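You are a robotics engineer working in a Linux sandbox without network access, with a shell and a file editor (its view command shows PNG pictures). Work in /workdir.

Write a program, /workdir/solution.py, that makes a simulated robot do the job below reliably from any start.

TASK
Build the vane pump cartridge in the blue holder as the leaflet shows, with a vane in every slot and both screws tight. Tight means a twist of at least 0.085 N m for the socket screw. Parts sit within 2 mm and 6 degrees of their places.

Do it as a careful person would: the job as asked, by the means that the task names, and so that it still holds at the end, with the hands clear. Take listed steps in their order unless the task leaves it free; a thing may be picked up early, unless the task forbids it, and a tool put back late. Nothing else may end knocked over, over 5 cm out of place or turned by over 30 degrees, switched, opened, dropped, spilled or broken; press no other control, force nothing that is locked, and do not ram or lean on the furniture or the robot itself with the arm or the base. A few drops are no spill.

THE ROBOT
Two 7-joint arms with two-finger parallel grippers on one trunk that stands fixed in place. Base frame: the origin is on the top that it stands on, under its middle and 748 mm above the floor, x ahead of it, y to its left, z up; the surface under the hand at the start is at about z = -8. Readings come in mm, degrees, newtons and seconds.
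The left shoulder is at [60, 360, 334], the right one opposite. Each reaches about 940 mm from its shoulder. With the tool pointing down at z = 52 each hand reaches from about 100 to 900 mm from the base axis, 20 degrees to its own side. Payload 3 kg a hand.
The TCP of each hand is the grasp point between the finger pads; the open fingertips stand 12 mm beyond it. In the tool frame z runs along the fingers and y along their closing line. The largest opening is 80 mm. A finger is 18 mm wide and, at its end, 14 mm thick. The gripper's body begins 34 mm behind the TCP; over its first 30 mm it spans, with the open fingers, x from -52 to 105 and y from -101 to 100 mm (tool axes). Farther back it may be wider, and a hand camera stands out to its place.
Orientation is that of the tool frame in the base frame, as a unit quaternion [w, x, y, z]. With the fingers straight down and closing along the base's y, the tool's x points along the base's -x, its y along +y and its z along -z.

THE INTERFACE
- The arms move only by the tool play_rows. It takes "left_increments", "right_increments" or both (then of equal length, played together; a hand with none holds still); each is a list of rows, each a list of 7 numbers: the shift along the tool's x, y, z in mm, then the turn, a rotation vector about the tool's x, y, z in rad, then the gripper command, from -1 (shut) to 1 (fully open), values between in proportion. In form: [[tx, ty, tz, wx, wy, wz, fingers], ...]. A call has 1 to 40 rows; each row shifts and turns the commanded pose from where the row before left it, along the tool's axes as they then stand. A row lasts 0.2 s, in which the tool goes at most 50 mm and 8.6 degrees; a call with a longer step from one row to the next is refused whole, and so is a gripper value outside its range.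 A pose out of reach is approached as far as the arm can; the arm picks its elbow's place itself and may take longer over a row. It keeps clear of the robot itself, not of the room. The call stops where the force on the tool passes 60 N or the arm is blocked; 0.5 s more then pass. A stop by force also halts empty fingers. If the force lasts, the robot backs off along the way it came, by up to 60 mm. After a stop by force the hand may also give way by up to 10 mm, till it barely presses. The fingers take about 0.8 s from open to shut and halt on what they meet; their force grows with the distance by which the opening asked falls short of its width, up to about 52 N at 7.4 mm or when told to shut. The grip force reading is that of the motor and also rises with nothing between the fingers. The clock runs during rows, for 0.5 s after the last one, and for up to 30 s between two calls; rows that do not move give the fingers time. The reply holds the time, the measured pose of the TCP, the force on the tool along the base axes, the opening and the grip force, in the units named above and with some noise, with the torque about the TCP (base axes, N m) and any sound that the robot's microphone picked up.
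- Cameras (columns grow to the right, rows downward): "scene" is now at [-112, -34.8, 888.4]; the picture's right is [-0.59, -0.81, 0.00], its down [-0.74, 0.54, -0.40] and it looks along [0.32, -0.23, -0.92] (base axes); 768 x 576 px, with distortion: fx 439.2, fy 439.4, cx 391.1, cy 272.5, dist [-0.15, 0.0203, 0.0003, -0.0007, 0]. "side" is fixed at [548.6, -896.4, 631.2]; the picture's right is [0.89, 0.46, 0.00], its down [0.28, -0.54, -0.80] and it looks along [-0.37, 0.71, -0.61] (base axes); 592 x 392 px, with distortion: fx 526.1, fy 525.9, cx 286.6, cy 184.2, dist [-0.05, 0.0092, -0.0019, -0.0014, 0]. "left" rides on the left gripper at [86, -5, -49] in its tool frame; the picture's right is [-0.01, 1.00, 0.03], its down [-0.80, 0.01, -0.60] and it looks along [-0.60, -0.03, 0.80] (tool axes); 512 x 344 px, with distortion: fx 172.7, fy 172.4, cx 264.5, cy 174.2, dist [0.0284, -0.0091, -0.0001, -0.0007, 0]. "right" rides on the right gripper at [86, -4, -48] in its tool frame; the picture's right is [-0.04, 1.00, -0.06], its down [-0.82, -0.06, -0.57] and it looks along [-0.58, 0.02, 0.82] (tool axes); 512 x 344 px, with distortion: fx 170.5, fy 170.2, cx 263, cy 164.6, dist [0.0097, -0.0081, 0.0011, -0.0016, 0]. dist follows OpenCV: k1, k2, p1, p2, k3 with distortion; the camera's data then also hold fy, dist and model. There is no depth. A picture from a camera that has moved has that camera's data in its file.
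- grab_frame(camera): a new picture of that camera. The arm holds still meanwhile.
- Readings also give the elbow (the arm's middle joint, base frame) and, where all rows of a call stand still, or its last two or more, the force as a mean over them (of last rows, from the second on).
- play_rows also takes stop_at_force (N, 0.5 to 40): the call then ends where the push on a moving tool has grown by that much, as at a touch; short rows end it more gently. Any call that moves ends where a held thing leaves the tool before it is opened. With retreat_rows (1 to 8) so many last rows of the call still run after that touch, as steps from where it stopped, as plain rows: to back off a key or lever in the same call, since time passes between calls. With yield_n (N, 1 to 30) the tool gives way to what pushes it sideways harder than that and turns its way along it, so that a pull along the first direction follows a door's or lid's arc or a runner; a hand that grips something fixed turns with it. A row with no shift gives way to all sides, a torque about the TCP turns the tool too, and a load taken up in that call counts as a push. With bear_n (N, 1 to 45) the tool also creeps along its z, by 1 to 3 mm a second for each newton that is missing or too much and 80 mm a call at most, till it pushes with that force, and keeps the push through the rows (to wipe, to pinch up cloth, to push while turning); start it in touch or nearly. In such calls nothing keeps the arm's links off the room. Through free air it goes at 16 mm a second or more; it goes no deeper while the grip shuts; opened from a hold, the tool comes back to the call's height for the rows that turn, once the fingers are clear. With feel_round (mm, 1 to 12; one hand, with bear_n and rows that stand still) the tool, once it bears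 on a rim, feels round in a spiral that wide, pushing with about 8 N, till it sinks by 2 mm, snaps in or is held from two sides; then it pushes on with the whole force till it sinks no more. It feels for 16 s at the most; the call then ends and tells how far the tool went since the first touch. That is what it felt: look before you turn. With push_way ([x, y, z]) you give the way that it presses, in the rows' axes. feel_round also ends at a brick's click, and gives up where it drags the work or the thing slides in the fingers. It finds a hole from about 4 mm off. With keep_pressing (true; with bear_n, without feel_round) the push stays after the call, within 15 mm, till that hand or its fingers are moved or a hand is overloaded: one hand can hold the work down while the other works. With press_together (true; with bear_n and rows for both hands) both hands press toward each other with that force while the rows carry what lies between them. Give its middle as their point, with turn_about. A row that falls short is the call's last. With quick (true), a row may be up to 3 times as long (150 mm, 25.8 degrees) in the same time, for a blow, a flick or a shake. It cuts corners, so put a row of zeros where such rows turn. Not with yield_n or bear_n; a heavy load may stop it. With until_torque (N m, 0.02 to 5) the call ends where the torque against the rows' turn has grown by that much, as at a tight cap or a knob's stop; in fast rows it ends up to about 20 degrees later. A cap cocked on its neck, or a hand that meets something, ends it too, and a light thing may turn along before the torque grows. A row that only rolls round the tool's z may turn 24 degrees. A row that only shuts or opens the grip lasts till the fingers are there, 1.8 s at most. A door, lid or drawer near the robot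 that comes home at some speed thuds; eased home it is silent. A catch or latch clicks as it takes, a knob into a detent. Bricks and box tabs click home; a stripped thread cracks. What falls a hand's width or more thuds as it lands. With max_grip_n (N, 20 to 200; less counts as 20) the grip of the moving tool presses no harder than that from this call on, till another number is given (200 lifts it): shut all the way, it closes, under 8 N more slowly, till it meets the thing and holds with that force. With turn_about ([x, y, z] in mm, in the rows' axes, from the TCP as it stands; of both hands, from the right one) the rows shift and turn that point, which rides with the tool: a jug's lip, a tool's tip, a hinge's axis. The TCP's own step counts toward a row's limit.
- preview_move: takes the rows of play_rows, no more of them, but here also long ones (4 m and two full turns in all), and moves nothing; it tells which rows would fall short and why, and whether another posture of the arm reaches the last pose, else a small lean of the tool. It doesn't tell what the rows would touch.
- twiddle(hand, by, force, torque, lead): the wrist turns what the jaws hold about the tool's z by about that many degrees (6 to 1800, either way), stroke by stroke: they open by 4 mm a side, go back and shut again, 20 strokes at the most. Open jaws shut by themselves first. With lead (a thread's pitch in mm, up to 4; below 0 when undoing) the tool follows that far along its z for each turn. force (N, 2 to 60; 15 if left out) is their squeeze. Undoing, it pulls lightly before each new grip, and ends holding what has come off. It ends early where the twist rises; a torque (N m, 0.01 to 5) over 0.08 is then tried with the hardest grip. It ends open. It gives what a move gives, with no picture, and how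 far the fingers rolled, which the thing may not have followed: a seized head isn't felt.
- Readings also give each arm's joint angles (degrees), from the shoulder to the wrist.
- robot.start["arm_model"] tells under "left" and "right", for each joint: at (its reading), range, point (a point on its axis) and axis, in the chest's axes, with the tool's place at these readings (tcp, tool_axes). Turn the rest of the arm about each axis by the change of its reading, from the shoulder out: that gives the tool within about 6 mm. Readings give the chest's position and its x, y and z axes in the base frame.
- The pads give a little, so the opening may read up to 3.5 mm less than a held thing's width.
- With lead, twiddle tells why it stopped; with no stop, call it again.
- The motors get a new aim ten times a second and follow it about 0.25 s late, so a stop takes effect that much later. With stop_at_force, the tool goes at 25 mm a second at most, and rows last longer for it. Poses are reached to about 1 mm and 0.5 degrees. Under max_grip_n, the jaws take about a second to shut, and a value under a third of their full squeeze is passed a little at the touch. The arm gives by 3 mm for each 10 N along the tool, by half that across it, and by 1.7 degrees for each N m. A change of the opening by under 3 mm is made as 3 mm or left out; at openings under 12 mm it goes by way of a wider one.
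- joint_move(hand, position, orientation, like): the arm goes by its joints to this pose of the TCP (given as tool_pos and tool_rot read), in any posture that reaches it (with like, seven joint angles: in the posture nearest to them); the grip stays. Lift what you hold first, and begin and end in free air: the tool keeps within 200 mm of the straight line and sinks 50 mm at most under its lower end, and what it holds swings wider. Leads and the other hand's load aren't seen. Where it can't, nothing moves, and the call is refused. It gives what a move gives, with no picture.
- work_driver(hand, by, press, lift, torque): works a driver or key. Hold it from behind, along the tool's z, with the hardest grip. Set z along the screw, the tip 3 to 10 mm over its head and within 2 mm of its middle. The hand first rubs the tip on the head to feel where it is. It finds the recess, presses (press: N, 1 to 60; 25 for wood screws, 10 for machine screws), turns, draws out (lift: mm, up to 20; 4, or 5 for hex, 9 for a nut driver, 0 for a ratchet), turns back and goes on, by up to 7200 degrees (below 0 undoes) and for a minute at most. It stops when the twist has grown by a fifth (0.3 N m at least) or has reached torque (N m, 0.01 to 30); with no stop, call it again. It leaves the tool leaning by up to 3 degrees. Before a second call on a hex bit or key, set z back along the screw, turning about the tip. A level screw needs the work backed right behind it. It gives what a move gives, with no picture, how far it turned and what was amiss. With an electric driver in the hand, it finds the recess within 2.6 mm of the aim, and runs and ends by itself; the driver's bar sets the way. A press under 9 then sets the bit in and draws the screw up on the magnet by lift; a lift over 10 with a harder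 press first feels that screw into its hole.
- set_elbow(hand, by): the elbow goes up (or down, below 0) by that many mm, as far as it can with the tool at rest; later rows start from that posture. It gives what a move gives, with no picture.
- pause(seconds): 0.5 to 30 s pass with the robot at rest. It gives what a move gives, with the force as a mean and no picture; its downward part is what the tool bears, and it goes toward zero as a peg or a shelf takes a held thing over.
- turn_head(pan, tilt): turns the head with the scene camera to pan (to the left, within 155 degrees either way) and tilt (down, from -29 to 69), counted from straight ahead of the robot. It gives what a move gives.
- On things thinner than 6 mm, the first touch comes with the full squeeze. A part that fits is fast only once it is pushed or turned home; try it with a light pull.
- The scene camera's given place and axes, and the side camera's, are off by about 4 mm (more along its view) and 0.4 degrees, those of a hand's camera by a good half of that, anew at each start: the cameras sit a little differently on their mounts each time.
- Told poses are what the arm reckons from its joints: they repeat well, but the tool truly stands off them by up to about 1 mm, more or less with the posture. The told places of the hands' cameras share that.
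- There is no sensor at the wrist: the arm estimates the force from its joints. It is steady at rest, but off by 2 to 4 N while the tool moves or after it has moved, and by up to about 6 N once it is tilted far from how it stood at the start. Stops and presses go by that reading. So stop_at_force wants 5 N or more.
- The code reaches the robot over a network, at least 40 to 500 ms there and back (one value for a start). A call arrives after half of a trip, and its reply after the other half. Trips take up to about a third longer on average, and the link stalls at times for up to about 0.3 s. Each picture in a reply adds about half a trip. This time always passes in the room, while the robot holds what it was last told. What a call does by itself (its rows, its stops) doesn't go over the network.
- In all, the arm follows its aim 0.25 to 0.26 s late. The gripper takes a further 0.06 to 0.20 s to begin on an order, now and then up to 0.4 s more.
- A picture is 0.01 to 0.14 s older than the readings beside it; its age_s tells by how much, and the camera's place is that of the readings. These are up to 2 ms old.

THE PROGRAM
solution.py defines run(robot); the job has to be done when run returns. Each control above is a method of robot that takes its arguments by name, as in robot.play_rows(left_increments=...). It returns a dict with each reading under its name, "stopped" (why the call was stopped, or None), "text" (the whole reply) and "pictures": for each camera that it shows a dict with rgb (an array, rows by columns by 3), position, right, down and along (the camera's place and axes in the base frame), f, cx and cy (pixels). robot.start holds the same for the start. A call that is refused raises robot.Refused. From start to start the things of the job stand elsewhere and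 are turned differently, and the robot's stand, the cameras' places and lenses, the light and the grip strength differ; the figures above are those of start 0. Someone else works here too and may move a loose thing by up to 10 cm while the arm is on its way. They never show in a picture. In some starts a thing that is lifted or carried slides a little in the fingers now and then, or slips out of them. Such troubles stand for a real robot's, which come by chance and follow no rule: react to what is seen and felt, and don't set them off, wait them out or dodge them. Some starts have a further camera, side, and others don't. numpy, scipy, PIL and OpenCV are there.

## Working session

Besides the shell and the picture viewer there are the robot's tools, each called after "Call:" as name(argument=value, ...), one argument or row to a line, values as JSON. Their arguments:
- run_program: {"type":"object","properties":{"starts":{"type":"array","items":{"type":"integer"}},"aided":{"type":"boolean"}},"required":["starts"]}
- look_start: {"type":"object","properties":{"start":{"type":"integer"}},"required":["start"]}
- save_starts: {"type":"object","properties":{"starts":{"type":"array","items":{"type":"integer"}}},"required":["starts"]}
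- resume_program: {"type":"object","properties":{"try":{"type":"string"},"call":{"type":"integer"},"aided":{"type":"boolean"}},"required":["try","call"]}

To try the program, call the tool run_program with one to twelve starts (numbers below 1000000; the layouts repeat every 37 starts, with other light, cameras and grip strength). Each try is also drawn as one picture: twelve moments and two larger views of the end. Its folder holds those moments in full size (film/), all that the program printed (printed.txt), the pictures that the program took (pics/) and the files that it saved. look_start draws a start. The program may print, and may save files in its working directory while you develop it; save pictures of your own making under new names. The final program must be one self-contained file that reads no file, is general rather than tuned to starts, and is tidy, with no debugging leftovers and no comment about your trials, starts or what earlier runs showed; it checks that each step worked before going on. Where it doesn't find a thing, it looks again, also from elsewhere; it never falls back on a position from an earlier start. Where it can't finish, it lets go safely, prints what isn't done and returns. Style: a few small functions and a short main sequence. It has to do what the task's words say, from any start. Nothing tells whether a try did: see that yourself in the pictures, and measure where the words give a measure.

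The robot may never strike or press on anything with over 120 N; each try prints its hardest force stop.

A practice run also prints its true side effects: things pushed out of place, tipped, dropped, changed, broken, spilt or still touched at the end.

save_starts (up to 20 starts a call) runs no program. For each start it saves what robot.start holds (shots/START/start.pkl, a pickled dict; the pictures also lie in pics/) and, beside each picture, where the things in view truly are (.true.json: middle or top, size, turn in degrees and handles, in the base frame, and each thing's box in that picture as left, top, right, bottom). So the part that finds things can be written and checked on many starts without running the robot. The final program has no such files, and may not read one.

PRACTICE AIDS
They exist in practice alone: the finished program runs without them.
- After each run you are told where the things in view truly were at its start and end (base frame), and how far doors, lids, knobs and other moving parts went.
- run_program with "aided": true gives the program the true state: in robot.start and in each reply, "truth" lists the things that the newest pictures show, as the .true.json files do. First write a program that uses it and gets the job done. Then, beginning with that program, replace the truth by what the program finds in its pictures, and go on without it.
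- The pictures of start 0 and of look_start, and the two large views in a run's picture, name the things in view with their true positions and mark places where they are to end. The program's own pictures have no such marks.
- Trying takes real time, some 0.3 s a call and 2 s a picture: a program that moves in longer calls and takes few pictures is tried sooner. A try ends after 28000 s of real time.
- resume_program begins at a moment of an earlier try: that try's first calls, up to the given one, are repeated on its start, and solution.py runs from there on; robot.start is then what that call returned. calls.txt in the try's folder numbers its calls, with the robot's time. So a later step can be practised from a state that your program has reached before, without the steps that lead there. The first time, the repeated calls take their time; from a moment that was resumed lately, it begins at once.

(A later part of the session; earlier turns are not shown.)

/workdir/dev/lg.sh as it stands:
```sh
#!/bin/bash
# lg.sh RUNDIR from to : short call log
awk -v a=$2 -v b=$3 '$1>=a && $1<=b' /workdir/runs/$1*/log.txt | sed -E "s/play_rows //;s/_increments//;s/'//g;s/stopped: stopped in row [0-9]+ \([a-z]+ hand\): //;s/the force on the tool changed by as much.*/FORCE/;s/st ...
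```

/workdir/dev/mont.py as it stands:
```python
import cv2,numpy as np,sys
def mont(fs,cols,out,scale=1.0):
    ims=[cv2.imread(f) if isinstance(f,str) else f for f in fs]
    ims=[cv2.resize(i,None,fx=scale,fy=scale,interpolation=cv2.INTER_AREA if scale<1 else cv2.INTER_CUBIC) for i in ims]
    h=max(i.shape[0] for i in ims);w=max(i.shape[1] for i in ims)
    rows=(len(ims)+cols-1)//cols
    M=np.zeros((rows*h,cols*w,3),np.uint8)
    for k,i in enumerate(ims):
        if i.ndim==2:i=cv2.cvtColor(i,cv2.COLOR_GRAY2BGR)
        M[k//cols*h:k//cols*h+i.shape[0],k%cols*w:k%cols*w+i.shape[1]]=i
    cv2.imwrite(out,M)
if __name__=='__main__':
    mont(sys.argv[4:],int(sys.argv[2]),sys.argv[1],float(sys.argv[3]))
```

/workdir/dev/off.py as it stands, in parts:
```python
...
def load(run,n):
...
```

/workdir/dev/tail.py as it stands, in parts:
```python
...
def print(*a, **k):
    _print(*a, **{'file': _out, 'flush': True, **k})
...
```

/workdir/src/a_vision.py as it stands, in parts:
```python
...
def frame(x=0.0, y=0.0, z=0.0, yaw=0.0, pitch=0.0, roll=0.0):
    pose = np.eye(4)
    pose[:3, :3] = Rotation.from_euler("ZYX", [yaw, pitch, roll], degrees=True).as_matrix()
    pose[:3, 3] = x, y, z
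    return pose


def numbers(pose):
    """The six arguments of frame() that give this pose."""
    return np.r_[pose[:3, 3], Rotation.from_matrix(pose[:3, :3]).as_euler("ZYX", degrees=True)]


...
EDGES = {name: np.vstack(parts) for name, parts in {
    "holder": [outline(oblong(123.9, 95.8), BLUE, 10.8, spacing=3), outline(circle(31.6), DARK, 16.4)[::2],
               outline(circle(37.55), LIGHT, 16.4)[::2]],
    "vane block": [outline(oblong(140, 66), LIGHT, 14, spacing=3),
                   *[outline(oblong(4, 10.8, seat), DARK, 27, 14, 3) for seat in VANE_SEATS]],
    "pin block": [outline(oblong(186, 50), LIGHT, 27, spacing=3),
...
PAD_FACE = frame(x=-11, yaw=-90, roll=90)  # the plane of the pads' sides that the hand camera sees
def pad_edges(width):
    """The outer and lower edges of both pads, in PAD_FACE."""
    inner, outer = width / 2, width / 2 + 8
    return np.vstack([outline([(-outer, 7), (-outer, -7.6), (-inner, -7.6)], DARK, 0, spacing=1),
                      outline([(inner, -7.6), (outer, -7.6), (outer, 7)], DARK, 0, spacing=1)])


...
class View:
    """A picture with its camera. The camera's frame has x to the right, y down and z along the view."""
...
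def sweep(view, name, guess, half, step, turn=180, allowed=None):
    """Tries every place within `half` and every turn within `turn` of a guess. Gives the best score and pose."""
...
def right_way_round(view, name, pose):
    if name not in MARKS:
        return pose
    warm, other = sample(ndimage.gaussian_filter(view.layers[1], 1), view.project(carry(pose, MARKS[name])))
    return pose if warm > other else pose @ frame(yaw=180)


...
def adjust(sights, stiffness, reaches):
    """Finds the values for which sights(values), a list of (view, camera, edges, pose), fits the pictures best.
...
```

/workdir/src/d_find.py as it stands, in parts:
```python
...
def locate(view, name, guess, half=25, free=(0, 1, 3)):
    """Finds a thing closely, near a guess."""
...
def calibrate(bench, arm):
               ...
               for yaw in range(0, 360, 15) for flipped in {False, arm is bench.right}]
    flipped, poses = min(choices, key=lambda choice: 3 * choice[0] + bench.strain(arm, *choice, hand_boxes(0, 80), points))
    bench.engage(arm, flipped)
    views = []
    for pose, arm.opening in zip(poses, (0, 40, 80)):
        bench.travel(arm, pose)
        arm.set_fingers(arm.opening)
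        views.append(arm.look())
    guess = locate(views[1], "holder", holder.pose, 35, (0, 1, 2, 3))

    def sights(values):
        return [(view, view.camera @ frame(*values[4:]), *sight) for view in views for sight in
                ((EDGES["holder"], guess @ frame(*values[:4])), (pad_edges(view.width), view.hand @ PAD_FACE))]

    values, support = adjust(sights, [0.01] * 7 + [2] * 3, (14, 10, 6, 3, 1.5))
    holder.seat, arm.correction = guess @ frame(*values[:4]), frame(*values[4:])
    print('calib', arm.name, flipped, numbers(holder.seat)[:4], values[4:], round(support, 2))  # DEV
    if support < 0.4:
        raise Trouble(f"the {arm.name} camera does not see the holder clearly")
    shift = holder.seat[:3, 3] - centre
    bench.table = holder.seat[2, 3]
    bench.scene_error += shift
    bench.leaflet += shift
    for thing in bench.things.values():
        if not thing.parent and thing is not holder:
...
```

View /workdir/out/m.png

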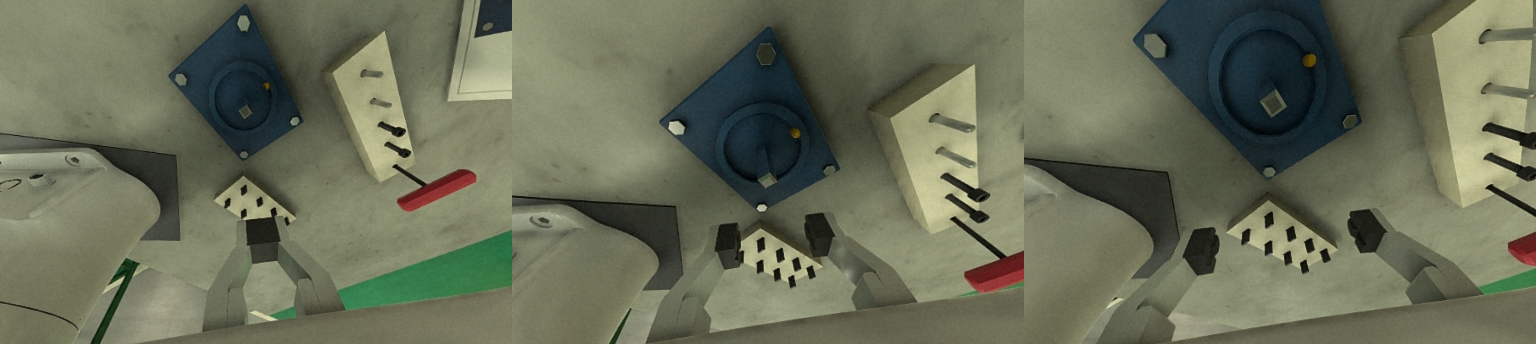

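```bash
cd /workdir; python3 - <<'E'
s=open('src/d_find.py').read()
s=s.replace('''    guess = locate(views[1], "holder", holder.pose, 35, (0, 1, 2, 3))
''','''    guess = right_way_round(views[0], "holder", sweep(views[0], "holder", holder.pose, 35, 2.5, 14)[1])
''').replace('''    holder.seat, arm.correction = guess @ frame(*values[:4]), frame(*values[4:])
''','''    arm.correction, views[2].camera = frame(*values[4:]), views[2].camera @ frame(*values[4:])
    holder.seat = right_way_round(views[2], "holder", guess @ frame(*values[:4]))
''').replace('''right_way_round(views[0], "holder", sweep(views[0], "holder", holder.pose, 35, 2.5, 14)[1])''','''sweep(views[0], "holder", holder.pose, 35, 2.5, 14)[1]''')
open('src/d_find.py','w').write(s)
s=open('dev/off.py').read()
s+='''def LV(f):
    r=pickle.load(open(f,'rb'));p=list(r['pictures'].values())[0];v=View(p);v.rgb=p['rgb'];v.r=r;v.camera=r['camera'];v.hand=r['hand'];v.width=r['width'];return v
'''
open('dev/off.py','w').write(s)
E
cd dev; cat > d4.py <<'E'
from off import *
for d in sorted(glob.glob('/workdir/runs/03[78]_*')):
  fs=sorted(glob.glob(d+'/v*.pkl'))[:12];V=[LV(f) for f in fs];s=d[-7:]
  for i in range(len(V)-2):
    views=V[i:i+3]
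    if [round(v.width/40) for v in views]!=[0,1,2]: continue
    sc,guess=sweep(views[0],'holder',views[0].r['things']['holder'],35,2.5,14)
    def sights(values):
        return [(view, view.camera @ frame(*values[4:]), *sight) for view in views for sight in
                ((EDGES["holder"], guess @ frame(*values[:4])), (pad_edges(view.width), view.hand @ PAD_FACE))]
    values, support = adjust(sights, [0.01] * 7 + [2] * 3, (14, 10, 6, 3, 1.5))
    tz=min(t['foot_top_z'][0] for v in V for t in v.r['truth'] if 'plate' in t['name'] or 'ring' in t['name'] or 'block' in t['name'] or 'rotor' in t['name']) if any('plate' in t['name'] or 'block' in t['name'] for v in V for t in v.r['truth']) else None
    s+=f' | {sc:.2f} {support:.2f} {numbers(guess@frame(*values[:4]))[:4]} {values[4:7]}'
  print(s,tz)
E
python3 d4.py | sed -E 's/ +/ /g'
```

```text
start11 | 0.57 0.67 [ 270.9 -138.8 -4.3 -45.4] [-0.8 1.7 0.1] | 0.55 0.62 [ 271. -137.5 -4.4 -45.8] [ 1.6 2.5 -0.8] -4.0
start13 | 0.61 0.72 [302.8 -15.9 -7.1 -89.9] [ 1.7 0.9 -3.8] | 0.61 0.69 [302.8 -15.3 -6.5 -89.9] [-2. -0.1 -1.6] -6.0
start18 | 0.59 0.70 [ 283.3 -133.7 -5.5 -86.6] [-3.4 -0.7 -1.3] | 0.65 0.72 [ 284. -133.5 -5.5 -86.9] [-0.1 3.1 2.3] -5.0
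_start2 | 0.54 0.70 [310.6 -22.7 -10.3 -86.2] [-1.4 2.8 3. ] | 0.55 0.67 [311.3 -22.3 -9.7 -86.1] [-1.3 0.4 1.2] -10.0
_start0 | 0.49 0.56 [ 276. -218.7 -8.2 -50.2] [-0.3 -1.2 1.1] | 0.53 0.63 [ 275.5 -218.6 -8.6 -50.1] [-0.6 1.2 -0.6] -8.0
start12 | 0.54 0.65 [ 309. -152.1 -5.2 -39.6] [ 0.1 -1.1 -2.5] | 0.59 0.64 [ 309.8 -151.4 -5.4 -39.3] [ 2. -0.6 -0.1] -5.0
start17 | 0.56 0.69 [211.4 -55.2 -3.3 -48.7] [ 1.1 -0.1 1.6] | 0.60 0.74 [211.3 -54.2 -3.4 -49. ] [-1.2 -0.6 -0.9] -3.0
start21 | 0.57 0.71 [280.2 -41.2 -8.2 -84. ] [-2.1 -0.5 4.1] | 0.56 0.71 [281.1 -40.9 -8.6 -84.2] [-0.3 1.7 -0.2] -8.0
start22 -8.0
start26 | 0.55 0.64 [295.1 -40. -8.1 -83.8] [-0.9 -0.5 3.9] | 0.58 0.64 [294.5 -40.1 -8.5 -83.6] [-3.4 1.3 -1.8] -7.0
start30 | 0.55 0.67 [228.4 -79.1 -9. -88.3] [-1. 1.3 -2.9] | 0.53 0.69 [229.7 -78.3 -7.6 -88.5] [-1.1 1.4 1.1] -8.0
start32 | 0.53 0.65 [ 289.9 -177.3 -9.9 -44.1] [-0.3 -1.1 -0.2] | 0.53 0.61 [ 289.5 -175.8 -10.2 -43.9] [-0.5 1.1 1. ] -9.0
start33 | 0.44 0.64 [ 236.1 -175.3 -1.8 -44.2] [-0.6 0.8 3.9] -2.0
start34 | 0.52 0.67 [ 321.7 -197.6 -3.1 -40. ] [ 1.1 -0.6 1.7] | 0.55 0.63 [ 321.9 -197.3 -3.9 -39.7] [-2.2 -0.4 0.9] -3.0
_start4 | 0.53 0.70 [221.4 1.7 -3.6 -83.4] [ 0.7 -1. -3.1] | 0.57 0.69 [221.4 1.8 -3.7 -83.8] [0.2 3. 1. ] -3.0
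_start9 | 0.46 0.63 [ 316.2 -195.4 -4.9 -39. ] [ 2. -1. 2.9] | 0.57 0.66 [ 317. -194.2 -5.5 -38.4] [-1.1 1.8 -2. ] -4.0
```

```bash
cd /workdir; grep -E "plan|trying" runs/038_start26/out.txt | cut -c1-100 | head -30 | tr '\n' '|'; echo; grep "fall short" runs/038_start26/log.txt | sed -E 's/.*would fall short: //' | cut -c1-170 | head -7; for h in left right; do echo $h; cat runs/03[78]*/log.txt | grep "${h}_incr" | grep play_rows | python3 -c "
import sys,re,numpy as np
Q=np.array([[float(x) for x in re.findall(r'\[([^\]]*)\]',l)[2].split(',')] for l in sys.stdin])
print(np.percentile(Q,[0,2,50,98,100],axis=0).round())"; done; grep -c "joint_move" runs/03[78]*/log.txt | grep -v :0; grep -c "set_elbow" runs/03[78]*/log.txt | tr '\n' ' '; python3 dev/mont.py out/m.png 2 1 $(ls runs/038_start26/pics/*scene.png | sed -n 2p) $(ls runs/038_start26/pics/*right.png | sed -n 5p)
```

```text
plan port plate inf False|plan port plate 4.0 ('right', False, [0.0, -25.0])|trying again: the right hand finds no way to [118. 242.  13.]|plan port plate inf False|plan port plate 4.3 ('right', False, [-15.0, -25.0])|trying again: the right hand finds no way to [119. 243.  13.]|plan port plate inf False|plan port plate 4.6 ('right', False, [15.0, -25.0])|trying again: the right hand finds no way to [117. 242.  13.]|plan port plate inf False|plan port plate 7.8 ('right', False, [30.0, -25.0])|trying again: the right hand finds no way to [117. 241.  13.]|plan port plate inf False|plan port plate 8.2 ('right', False, [-30.0, -25.0])|trying again: the right hand finds no way to [120. 242.  13.]|plan port plate inf False|plan port plate inf False|plan port plate inf False|plan port plate inf False|trying again: no hand can take the port plate|plan port plate inf False|plan port plate inf False|plan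 port plate inf False|plan port plate inf False|trying again: no hand can take the port plate|plan port plate inf False|plan port plate 8.7 ('left', False, [180.0, 52.0])|plan port plate 14.7 ('left', False, [0.0, -25.0])|
row 2 (row 2: the arm would meet the robot's body; short by 3.0 mm and 0.0 degrees; no clear posture reaches the last pose from here; it does with the tool turned by [5.0
row 2 (row 2: the arm would meet the robot's body; short by 11.0 mm and 0.0 degrees; no clear posture reaches the last pose from here; it does with the tool turned by [-3
row 2 (row 2: the arm would meet the robot's body; short by 11.0 mm and 0.0 degrees; no clear posture reaches the last pose from here; it does with the tool turned by [9.
row 2 (row 2: the arm would meet the robot's body; short by 16.0 mm and 0.0 degrees; no clear posture reaches the last pose from here; it does with the tool turned by [11
row 2 (row 2: the arm would meet the robot's body; short by 12.0 mm and 0.0 degrees; no clear posture reaches the last pose from here; it does with the tool turned by [1.
left
[[ -97.  -74.  -41.   43.  -61.   -5. -177.]
 [  11.  -45.  -18.   76.  -32.    9. -152.]
 [  52.   27.   12.  127.  -10.   30.  -49.]
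 [  85.   56.   45.  153.   29.  110.   49.]
 [  96.   76.  152.  170.  104.  116.   75.]]
right
[[ -76.  -79. -124.   72. -160.  -33. -179.]
 [ -37.  -56.  -46.  104.  -55.   -3. -134.]
 [  19.    8.   11.  152.   -2.   19.  -34.]
 [  79.   47.   59.  173.   34.  109.   67.]
 [ 149.   78.   78.  174.   62.  125.  114.]]
runs/038_start0/log.txt:2
runs/038_start34/log.txt:2
runs/037_start11/log.txt:5 runs/037_start13/log.txt:14 runs/037_start18/log.txt:9 runs/037_start2/log.txt:6 runs/038_start0/log.txt:10 runs/038_start12/log.txt:1 runs/038_start17/log.txt:4 runs/038_start21/log.txt:9 runs/038_start22/log.txt:0 runs/038_start26/log.txt:6 runs/038_start30/log.txt:15 runs/038_start32/log.txt:10 runs/038_start33/log.txt:0 runs/038_start34/log.txt:13 runs/038_start4/log.txt:15 runs/038_start9/log.txt:9 
```

View /workdir/out/m.png

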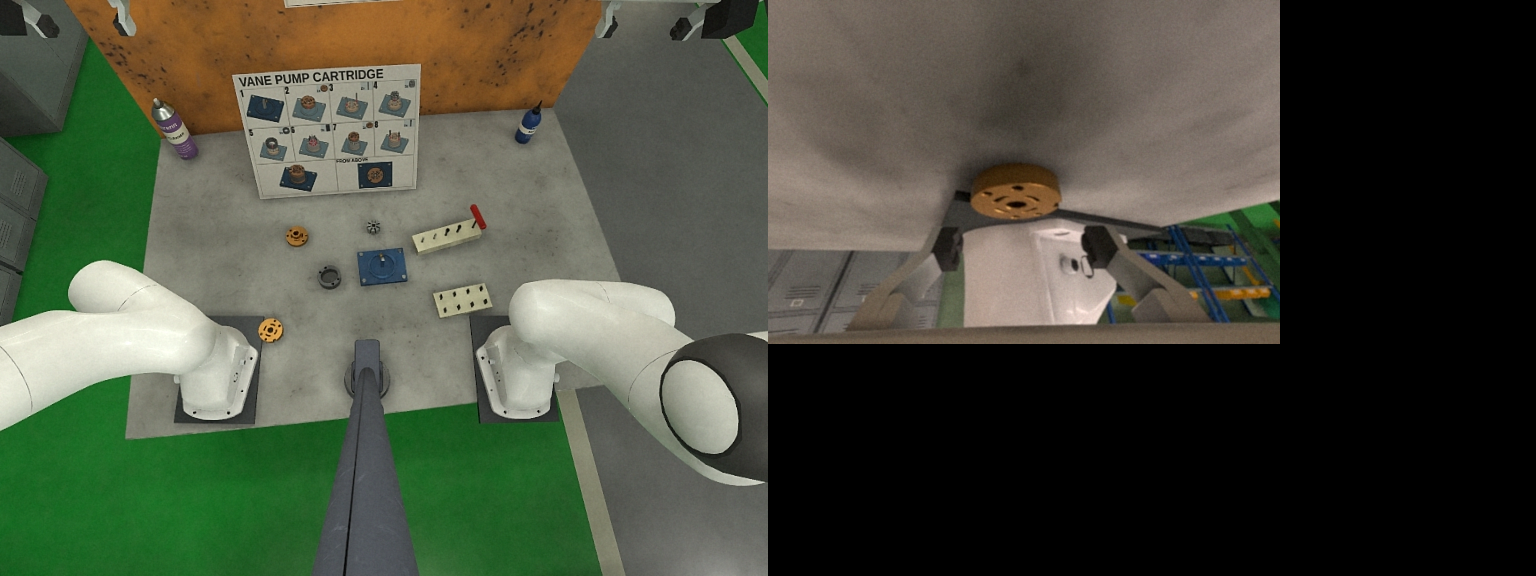

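```bash
cd /workdir; for s in 0 34; do grep -B1 joint_move runs/038_start$s/log.txt | sed -E "s/'orientation': \[[^]]*\], //;s/'//g;s/([0-9]\.[0-9])[0-9]+/\1/g" | cut -c1-220; done; dev/lg.sh 038_start0 232 235 j; grep -B6 "rotor does not go" runs/038_start32/out.txt | cut -c1-100;  grep -A6 "rotor does not go" runs/038_start32/out.txt | cut -c1-100; grep -B2 -A3 "rotor is not where" runs/038_start9/out.txt | cut -c1-250;  grep -B2 -A3 "ring is not where" runs/038_start0/out.txt | cut -c1-250; grep -h "free z" runs/03[78]*/out.txt | sed -E 's/.*\[ *//' | awk '{printf "%s ", $3}'
```

```text
24 48.5 set_elbow {hand: right, by: 200} [1.8, -693.9, 196.9] [1.1, 0.6, -1.8] 80.0 [-82.8, -24.2, -19.6, 165.0, -12.5, 39.2, -80.9] {right hand out of reach, approached as far as the arm can: row 1} 
25 53.0 joint_move {hand: right, position: [19.9, -586.5, 150.0], like: [-112, 0, 0, 158, -145, -20, 45]} [20.2, -586.3, 150.5] [2.5, 1.7, -1.7] 80.0 [10.7, 10.0, -117.3, 156.1, -161.9, -29.8, 67.2] {} 
--
41 76.0 play_rows {right_increments: 37} [18.9, -586.4, 150.1] [2.6, 0.5, -1.8] 80.0 [6.8, 10.9, -114.6, 156.2, -159.5, -30.1, 63.9] {} 
42 80.7 joint_move {hand: right, position: [0.8, -694.8, 200.0], like: [-100, -20, 0, 165, 0, 40, -90]} [0.4, -694.5, 199.6] [1.0, -0.4, -1.0] 80.0 [-97.4, -23.8, -3.1, 165.4, -2.1, 38.1, -88.6] {} 
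66 106.2 play_rows {right_increments: 31} [-0.3, -694.2, 199.3] [0.3, 0.0, -3.0] 80.0 [-72.9, -26.6, -31.4, 164.6, -20.7, 40.6, -75.3] {} 
67 110.5 joint_move {hand: right, position: [19.9, -586.8, 150.0], like: [-112, 0, 0, 158, -145, -20, 45]} [19.2, -586.5, 150.4] [0.6, -1.7, -1.7] 80.0 [9.7, 9.8, -116.5, 155.9, -162.1, -29.9, 67.0] {} 
--
76 126.8 play_rows {right_increments: 27} [20.2, -589.3, 147.8] [0.1, -0.5, -2.7] 72.0 [-4.5, 18.5, -106.7, 157.6, -146.0, -32.7, 47.7] {} 
77 131.4 joint_move {hand: right, position: [0.8, -695.1, 200.0], like: [-100, -20, 0, 165, 0, 40, -90]} [1.1, -695.3, 199.5] [0.5, -1.0, -0.9] 72.0 [-97.1, -23.5, -3.3, 165.0, -2.0, 38.7, -88.5] {} 
232 None preview_move {right: 28} ok
233 333.0 {right: 28} [1.9, -696.7, 201.8] [3.6, -0.3, -2.3] 80.0 [-36.7, -55.1, -69.4, 160.0, -58.8, 63.9, -47.8] {} 
234 335.0 set_elbow {hand: right, by: 200} [2.0, -696.8, 202.2] [2.6, -0.8, -1.0] 80.0 [-83.9, -24.7, -18.1, 164.7, -11.8, 39.4, -81.7] {right hand out of reach, approached as far as the arm can: row 1} 
plan rotor 2.2 ('left', False, [-60.0, 0.0])
#136 locate rotor 0.7 0.82 moved [ 3.8 -1.4  0.   0.5]
#144 mark holder 0.56 [ 0.1 -0.3 -0. ]
 INHAND [-0.1 -0.   1.3] 0
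 down 30 [ 0.2  0.5 28.4 -0.1]
 down 30 [ 0.4  0.4 27.7 -0.1]
trying again: the rotor does not go into its place
trying again: the rotor does not go into its place
#155 mark holder 0.54 [-0.2 -0.1 -0. ]
 INHAND [0.  0.3 1.1] 1
 down 30 [ 0.2 -0.4  0.3 -0. ]
#168 free z [-0.5  0.8  2.3 -0.6]
 mark rotor 0.8 [ 0.   0.1 -0.5]
 TRUE 168 [0.4 0.3] 1.4 0
plan rotor 4.3 ('left', False, [-165.0, -25.0])
#129 locate rotor 0.14 0.25 moved [ 20.7 -20.6   0.    5. ]
trying again: the rotor is not where it was
survey {'vane ': (0.72, 438, -320, -4), 'pin b': (0.79, 480, -180, -35), 'press': (0.61, 286, -38, 69), 'cam r': (0.62, 204, -160, -75), 'rotor': (0.63, 98, -70, 4)}
plan rotor 8.7 ('left', False, [165.0, 0.0])
#148 locate rotor 0.66 0.75 moved [  1.3  -2.3   0.  -41.9]
plan cam ring 2.2 ('left', False, [-105.0, 0.0])
#196 locate cam ring 0.08 0.1 moved [ 7.1 15.3  0.  83.7]
trying again: the cam ring is not where it was
survey {'vane ': (0.63, 304, -462, -13), 'pin b': (0.76, 446, -328, -45), 'press': (0.52, 456, -220, -70), 'cam r': (0.57, 186, -24, -89)}
plan cam ring 2.8 ('left', False, [-90.0, 0.0])
#207 locate cam ring 0.7 0.71 moved [0.4 0.4 0.  1.1]
-0.4 1.9 2.5 0.3 -1.2 1.5 -0.1 -0.1 -0.6 1.6 -0.9 -0.2 -0.2 2.4 0.3 -0.3 -0.5 2.1 0.6 -0.5 0.6 -0.9 1.9 -0.6 -0.9 1. -0.6 -0.1 2.3 0.5 0.7 0.5 1.5 -0.7 1.3 0.7 -0.3 0.9 0.1 0.1 
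```

```bash
cd /workdir && ls && wc -l src/*.py dev/*.py && cat src/a_vision.py
```

```text
dev
out
pics
runs
shots
solution.py
src
src_old
start0
  306 src/a_vision.py
  153 src/b_arm.py
  167 src/c_bench.py
  152 src/d_find.py
  372 src/e_job.py
   31 dev/c1.py
   12 dev/d1.py
   17 dev/d2.py
   19 dev/d3.py
   14 dev/d4.py
   85 dev/efit.py
    5 dev/fc.py
   24 dev/kin.py
   52 dev/lib0.py
   13 dev/mont.py
   35 dev/off.py
   18 dev/ov.py
   22 dev/pfit.py
   14 dev/show.py
   33 dev/sim.py
   12 dev/t1.py
   12 dev/t2.py
   25 dev/t3.py
   18 dev/t4.py
   10 dev/t5.py
    8 dev/t6.py
   16 dev/t7.py
   25 dev/t8.py
    7 dev/t9.py
  107 dev/tail.py
   15 dev/vis.py
    7 dev/vw.py
   26 dev/x1.py
 1832 total
"""Builds the vane pump cartridge in the blue holder.

Units are mm, degrees and newtons. A pose is a 4x4 matrix in the base frame. A thing's frame lies in the middle of
its foot. A hand's frame lies in its TCP, with z up the wrist and x away from its camera.
"""
from collections import namedtuple
from contextlib import suppress
from itertools import islice, product

import cv2
import numpy as np
from scipy import fft, ndimage, optimize
from scipy.spatial.transform import Rotation


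class Trouble(Exception):
    """A step did not work."""


class OutOfReach(Trouble):
    """An arm does not get to a pose."""


class Missing(Trouble):
    """A thing is not where it was last seen."""


# ---------------------------------------------------------------- poses

def frame(x=0.0, y=0.0, z=0.0, yaw=0.0, pitch=0.0, roll=0.0):
    pose = np.eye(4)
    pose[:3, :3] = Rotation.from_euler("ZYX", [yaw, pitch, roll], degrees=True).as_matrix()
    pose[:3, 3] = x, y, z
    return pose


def numbers(pose):
    """The six arguments of frame() that give this pose."""
    return np.r_[pose[:3, 3], Rotation.from_matrix(pose[:3, :3]).as_euler("ZYX", degrees=True)]


def carry(pose, points):
    return np.asarray(points, float) @ pose[:3, :3].T + pose[:3, 3]


def raised(pose, height):
    return frame(z=height) @ pose


def at_height(pose, z):
    return raised(pose, z - pose[2, 3])


def upright(pose):
    return frame(*numbers(pose)[:4])


def distance(pose, other):
    return length((pose - other)[:3, 3])


def wrap(angle, period=360.0):
    return (angle + period / 2) % period - period / 2


def polar(radius, angle):
    return np.stack([radius * np.cos(np.radians(angle)), radius * np.sin(np.radians(angle))], -1)


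def unit(vectors):
    return vectors / np.linalg.norm(vectors, axis=-1, keepdims=True)


inverse, length = np.linalg.inv, np.linalg.norm


# ---------------------------------------------------------------- how the things look

# An outline's inside differs from its outside in a picture layer (0 brightness, 1 red minus blue), with a sign.
LIGHT, DARK, EITHER, WARM, BLUE = (0, 1), (0, -1), (0, 0), (1, 1), (1, -1)


def outline(corners, look, top, foot=None, spacing=2.0):
    """Edge points along a line that has the inside on its left. With a foot, they are the silhouette of a wall.

    Columns: x, y, outward normal (2), foot, top, layer, sign.
    """
    rows = []
    for a, b in zip(np.array(corners[:-1], float), np.array(corners[1:], float)):
        count = max(1, round(length(b - a) / spacing))
        dx, dy = unit(b - a)
        rows += [[*(a + (b - a) * (i + 1) / (count + 1)), dy, -dx, foot or top, top, *look] for i in range(count)]
    return np.array(rows)


def circle(radius, centre=(0, 0)):
    return polar(radius, np.linspace(0, 360, 11 + int(2 * radius))) + centre


def oblong(width, depth, centre=(0, 0)):
    return np.array([[-1, -1], [1, -1], [1, 1], [-1, 1], [-1, -1]]) * [width / 2, depth / 2] + centre


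def turned(corners, angle):
    return np.array(corners) @ frame(yaw=angle)[:2, :2].T


SCREW_HOLES, DOWEL_HOLES = polar(24.7, np.array([0, 180])), polar(25.35, np.array([43, 223]))
SLOT_ANGLES = 22.5 + 45 * np.arange(8)
VANE_SEATS = [(x, y) for y in (-18, 18) for x in (-54, -18, 18, 54)]
PIN_SEATS = {"dowel 1": -72, "dowel 2": -38, "screw 1": -4, "screw 2": 30, "key": 76}


def bolt_holes(z):
    return [outline(circle(radius, centre), DARK, z)
            for radius, centres in ((3.15, SCREW_HOLES), (2.65, DOWEL_HOLES)) for centre in centres]


def ports(z):
    sweep = np.linspace(-19, 19, 6)
    return [outline(polar(radius, middle + way * sweep), DARK, z)
            for middle in (45, 135, 225, 315) for radius, way in ((17.15, 1), (13.85, -1))]


EDGES = {name: np.vstack(parts) for name, parts in {
    "holder": [outline(oblong(123.9, 95.8), BLUE, 10.8, spacing=3), outline(circle(31.6), DARK, 16.4)[::2],
               outline(circle(37.55), LIGHT, 16.4)[::2]],
    "vane block": [outline(oblong(140, 66), LIGHT, 14, spacing=3),
                   *[outline(oblong(4, 10.8, seat), DARK, 27, 14, 3) for seat in VANE_SEATS]],
    "pin block": [outline(oblong(186, 50), LIGHT, 27, spacing=3),
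                  *[outline(circle(3.1, (x, 0)), DARK, 27)[::2] for x in PIN_SEATS.values()]],
    "port plate": [outline(circle(30), WARM, 13.3, 1.5), outline(circle(7), DARK, 13), *bolt_holes(13), *ports(13)],
    "pressure plate": [outline(circle(30), WARM, 11.2, 1.5), outline(circle(7), DARK, 25), *bolt_holes(10.9),
                       *ports(11)],
    "cam ring": [outline(circle(30), EITHER, 23.2), outline(circle(21) * [0.929, 1.062], DARK, 23),
                 *bolt_holes(23.2)],
    "rotor": [outline(oblong(9.55, 9.55), DARK, 23),
              *[outline(turned([(18, 1.9), (8.3, 1.9), (8.3, -1.9), (18, -1.9)], a), DARK, 23.2) for a in SLOT_ANGLES],
              *[outline(polar(18.2, a + np.linspace(9, 36, 4)), EITHER, 23.2) for a in SLOT_ANGLES]],
}.items()}

# The turn after which the edges repeat, and a warm and a less warm spot that tell the two half turns apart.
PERIODS = dict.fromkeys(EDGES, 180) | {"rotor": 90}
MARKS = {"holder": [(0, 29.4, 18), (0, -29.4, 18)], "port plate": [(0, -28.3, 13.5), (0, 28.3, 13.5)],
         "pin block": [(76, 0, 82), (-76, 0, 82)]}

PAD_FACE = frame(x=-11, yaw=-90, roll=90)  # the plane of the pads' sides that the hand camera sees


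def pad_edges(width):
    """The outer and lower edges of both pads, in PAD_FACE."""
    inner, outer = width / 2, width / 2 + 8
    return np.vstack([outline([(-outer, 7), (-outer, -7.6), (-inner, -7.6)], DARK, 0, spacing=1),
                      outline([(inner, -7.6), (outer, -7.6), (outer, 7)], DARK, 0, spacing=1)])


LEAFLET_UP = np.array([0, 0.335, 0.632])  # from the sheet's foot to its top, in sheet widths


# ---------------------------------------------------------------- vision

class View:
    """A picture with its camera. The camera's frame has x to the right, y down and z along the view."""

    def __init__(self, picture):
        self.camera = np.eye(4)
        self.camera[:3] = np.transpose([picture[key] for key in ("right", "down", "along", "position")])
        self.focal = np.array([picture["f"], picture.get("fy", picture["f"])])
        self.middle = np.array([picture["cx"], picture["cy"]])
        self.distortion = picture.get("dist", np.zeros(5))
        rgb = picture["rgb"].astype(np.float32)
        self.size = np.array(rgb.shape[1::-1])
        plain = np.ptp(rgb, axis=2) < 0.3 * rgb.max(2)
        rgb /= np.median(rgb[plain], axis=0)
        self.layers = np.array([rgb.mean(2), rgb[..., 0] - rgb[..., 2]])

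    def project(self, points, camera=None):
        local = carry(inverse(self.camera if camera is None else camera), points)
        x, y = np.moveaxis(np.clip(local[..., :2] / np.maximum(local[..., 2:], 1), -5, 5), -1, 0)
        k1, k2, p1, p2, k3 = self.distortion
        r2 = np.minimum(x * x + y * y, 3)
        gain = 1 + r2 * (k1 + r2 * (k2 + r2 * k3))
        bent = [x * gain + 2 * p1 * x * y + p2 * (r2 + 2 * x * x), y * gain + 2 * p2 * x * y + p1 * (r2 + 2 * y * y)]
        return np.stack(bent, -1) * self.focal + self.middle

    def shows(self, pixels):
        return ((pixels > 3) & (pixels < self.size - 4)).all(-1)


def sample(image, pixels):
    return ndimage.map_coordinates(image, [pixels[..., 1], pixels[..., 0]], order=1, mode="nearest")


def sweep(view, name, guess, half, step, turn=180, allowed=None):
    """Tries every place within `half` and every turn within `turn` of a guess. Gives the best score and pose."""
    edges, centre, turn = EDGES[name], guess[:3, 3], min(turn, PERIODS[name] / 2)
    level = np.median(edges[:, 5])
    edges = edges[(edges[:, 4] < level + 7) & (edges[:, 5] > level - 7)]
    size = fft.next_fast_len(int(2 * (half + abs(edges[:, :2]).max()) / step))
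    offsets = (np.arange(size) - size // 2) * step
    grid = np.stack(np.meshgrid(offsets, offsets, [level], indexing="ij"), -1)[:, :, 0] + centre
    pixels = view.project(grid)
    slopes = []
    for layer in view.layers:
        flat = sample(layer, pixels)
        slope = ndimage.gaussian_filter(flat, 0.9, (1, 0)) + 1j * ndimage.gaussian_filter(flat, 0.9, (0, 1))
        slopes.append((view.shows(pixels) * slope / (abs(slope) + 0.04)).astype(np.complex64))
    spectra = fft.fft2([*slopes, slopes[0] ** 2 / (abs(slopes[0]) + 1e-6)])
    inside = (abs(grid - centre)[..., :2] <= half).all(-1) & (True if allowed is None else allowed(grid))
    kinds, signs = np.where(edges[:, 7] == 0, 2, edges[:, 6]).astype(int), edges[:, 7]
    best = 0.0, guess
    for yaw in numbers(guess)[3] + np.arange(-turn, turn, np.degrees(1.3 * step / abs(edges[:, :2]).max())):
        cells = np.round(turned(edges[:, :2], yaw) / step).astype(int)
        normals = turned(edges[:, 2:4], yaw) @ [1, 1j]
        kernel = np.zeros_like(spectra)
        np.add.at(kernel, (kinds, *cells.T), np.where(signs == 0, normals ** 2, -signs * normals))
        scores = inside * fft.ifft2((spectra * fft.fft2(kernel).conj()).sum(0)).real / len(edges)
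        if scores.max() > best[0]:
            best = scores.max(), frame(*grid.reshape(-1, 3)[scores.argmax(), :2], centre[2], yaw)
    return best


def right_way_round(view, name, pose):
    if name not in MARKS:
        return pose
    warm, other = sample(ndimage.gaussian_filter(view.layers[1], 1), view.project(carry(pose, MARKS[name])))
    return pose if warm > other else pose @ frame(yaw=180)


def match_edges(view, camera, edges, pose, reach):
    """Looks across each edge point, `reach` pixels to each side. Gives points, normals, pixels found, weights."""
    eye = carry(inverse(pose), camera[:3, 3])
    facing = ((eye[:2] - edges[:, :2]) * edges[:, 2:4]).sum(1) > 0
    points = np.c_[edges[:, :2], np.where(facing, edges[:, 4], edges[:, 5])]
    pixels = view.project(carry(pose, points), camera)
    along = unit(view.project(carry(pose, points + 0.1 * edges[:, [3, 2, 2]] * [-1, 1, 0]), camera) - pixels + 1e-9)
    normals = along[:, ::-1] * [-1, 1]
    steps = np.arange(-reach - 2, reach + 2.01, 0.125)
    across = pixels[:, None] + steps[:, None] * normals[:, None]
    profiles = [sum(sample(layer, across + shift * along[:, None]) for shift in (-0.8, 0, 0.8)) / 3
                for layer in view.layers]
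    fall = -8 * ndimage.gaussian_filter1d(np.where(edges[:, 6:7], *profiles[::-1]), 4, order=1, mode="nearest")
    fall = np.where(edges[:, 7:] == 0, abs(fall), fall * edges[:, 7:])
    peaks = (fall == ndimage.maximum_filter1d(fall, 3)) * (abs(steps) <= reach) * np.maximum(fall, 0)
    best = (peaks * np.exp(-0.5 * (steps / reach) ** 2)).argmax(1)
    strength = peaks[np.arange(len(best)), best] * view.shows(pixels)
    return points, normals, pixels + steps[best, None] * normals, strength / (strength + 0.04)


def adjust(sights, stiffness, reaches):
    """Finds the values for which sights(values), a list of (view, camera, edges, pose), fits the pictures best.

    Each value is drawn toward zero by its stiffness. Also gives the support: how well the edges in view were found,
    from 0 to 1, in the worse of the thing's two directions.
    """
    def misses(state):
        values, swell = state[:-6], state[-6:]  # blur lets each kind of outline swell by its own amount
        return np.concatenate([stiffness * values, swell] + [
            weights * (((view.project(carry(pose, points), camera) - found) * normals).sum(1)
                       + swell[(3 * edges[:, 6] + edges[:, 7] + 1).astype(int)])
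            for (view, camera, edges, pose), (points, normals, found, weights) in zip(sights(values), matches)])

    best = np.zeros(len(stiffness) + 6)
    for reach in reaches:
        seen = sights(best[:-6])
        matches = [match_edges(*sight, reach) for sight in seen]
        best = optimize.least_squares(misses, best, loss="soft_l1", f_scale=reach / 8).x
    facing = np.vstack([edges[:, 2:4] ** 2 for _, _, edges, _ in seen])
    shown = np.concatenate([sight[0].shows(match[2]) for sight, match in zip(seen, matches)])
    found = np.concatenate([match[3] for match in matches])
    return best[:-6], min(found @ facing / np.maximum(shown @ facing, 0.3 * facing.sum(0)))


def fit(view, edges, pose, free=(0, 1, 3), reaches=(4, 2, 1.5)):
    """Fits the `free` ones of a pose's six numbers to a picture. Gives the pose and the edges' support."""
    def changed(values):
        return pose @ frame(*values @ np.eye(6)[list(free)])

    best, support = adjust(lambda values: [(view, view.camera, edges, changed(values))], [0.02] * len(free), reaches)
    return changed(best), support


def find_leaflet(view, table):
    """Matches the sheet's pattern of drawings. Gives the pose of the middle of its foot, and points all over it."""
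    u, v = np.mgrid[-0.56:0.57:0.04, -0.06:1.1:0.055].reshape(2, -1)
    drawings = [(-0.36, 0.755, 1), (-0.243, 0.165, 1), (0.24, 0.15, 1), (-0.36, 0.43, 0.6),
                *product((-0.12, 0.12, 0.36), (0.43, 0.72), (0.55,))]
    ink = sum(dark * np.exp(-((u - a) ** 2 / 0.01 + (v - b) ** 2 / 0.012) ** 2) for a, b, dark in drawings)
    pattern = np.where((abs(u) < 0.5) & (abs(v - 0.5) < 0.5), 1 - ink, 0.6)
    sheet = np.outer(u, [1, 0, 0]) + np.outer(v, LEAFLET_UP)
    image = ndimage.gaussian_filter(view.layers[0], 2.5)

    def mismatch(trials):
        x, y, yaw, width = trials[..., None]
        flat = x + 1j * y + width * (sheet[:, :2] @ [1, 1j]) * np.exp(1j * np.radians(yaw))
        seen = sample(image, view.project(np.stack([flat.real, flat.imag, table + width * sheet[:, 2]], -1)))
        return -unit(seen - seen.mean(-1, keepdims=True) + 1e-9) @ unit(pattern - pattern.mean())

    for seed in range(6):
        best = optimize.differential_evolution(mismatch, [(250, 750), (-400, 400), (-135, 0), (370, 460)],
                                               strategy="rand1bin", popsize=40, maxiter=150, tol=1e-3, seed=seed,
                                               polish=False, vectorized=True, updating="deferred")
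        if best.fun < -0.65:
            foot = frame(*best.x[:2], table, best.x[2])
            return foot, carry(foot, best.x[3] * sheet[(abs(u) < 0.54) & (abs(v - 0.52) < 0.54)])
    return None, sheet[:0]
```

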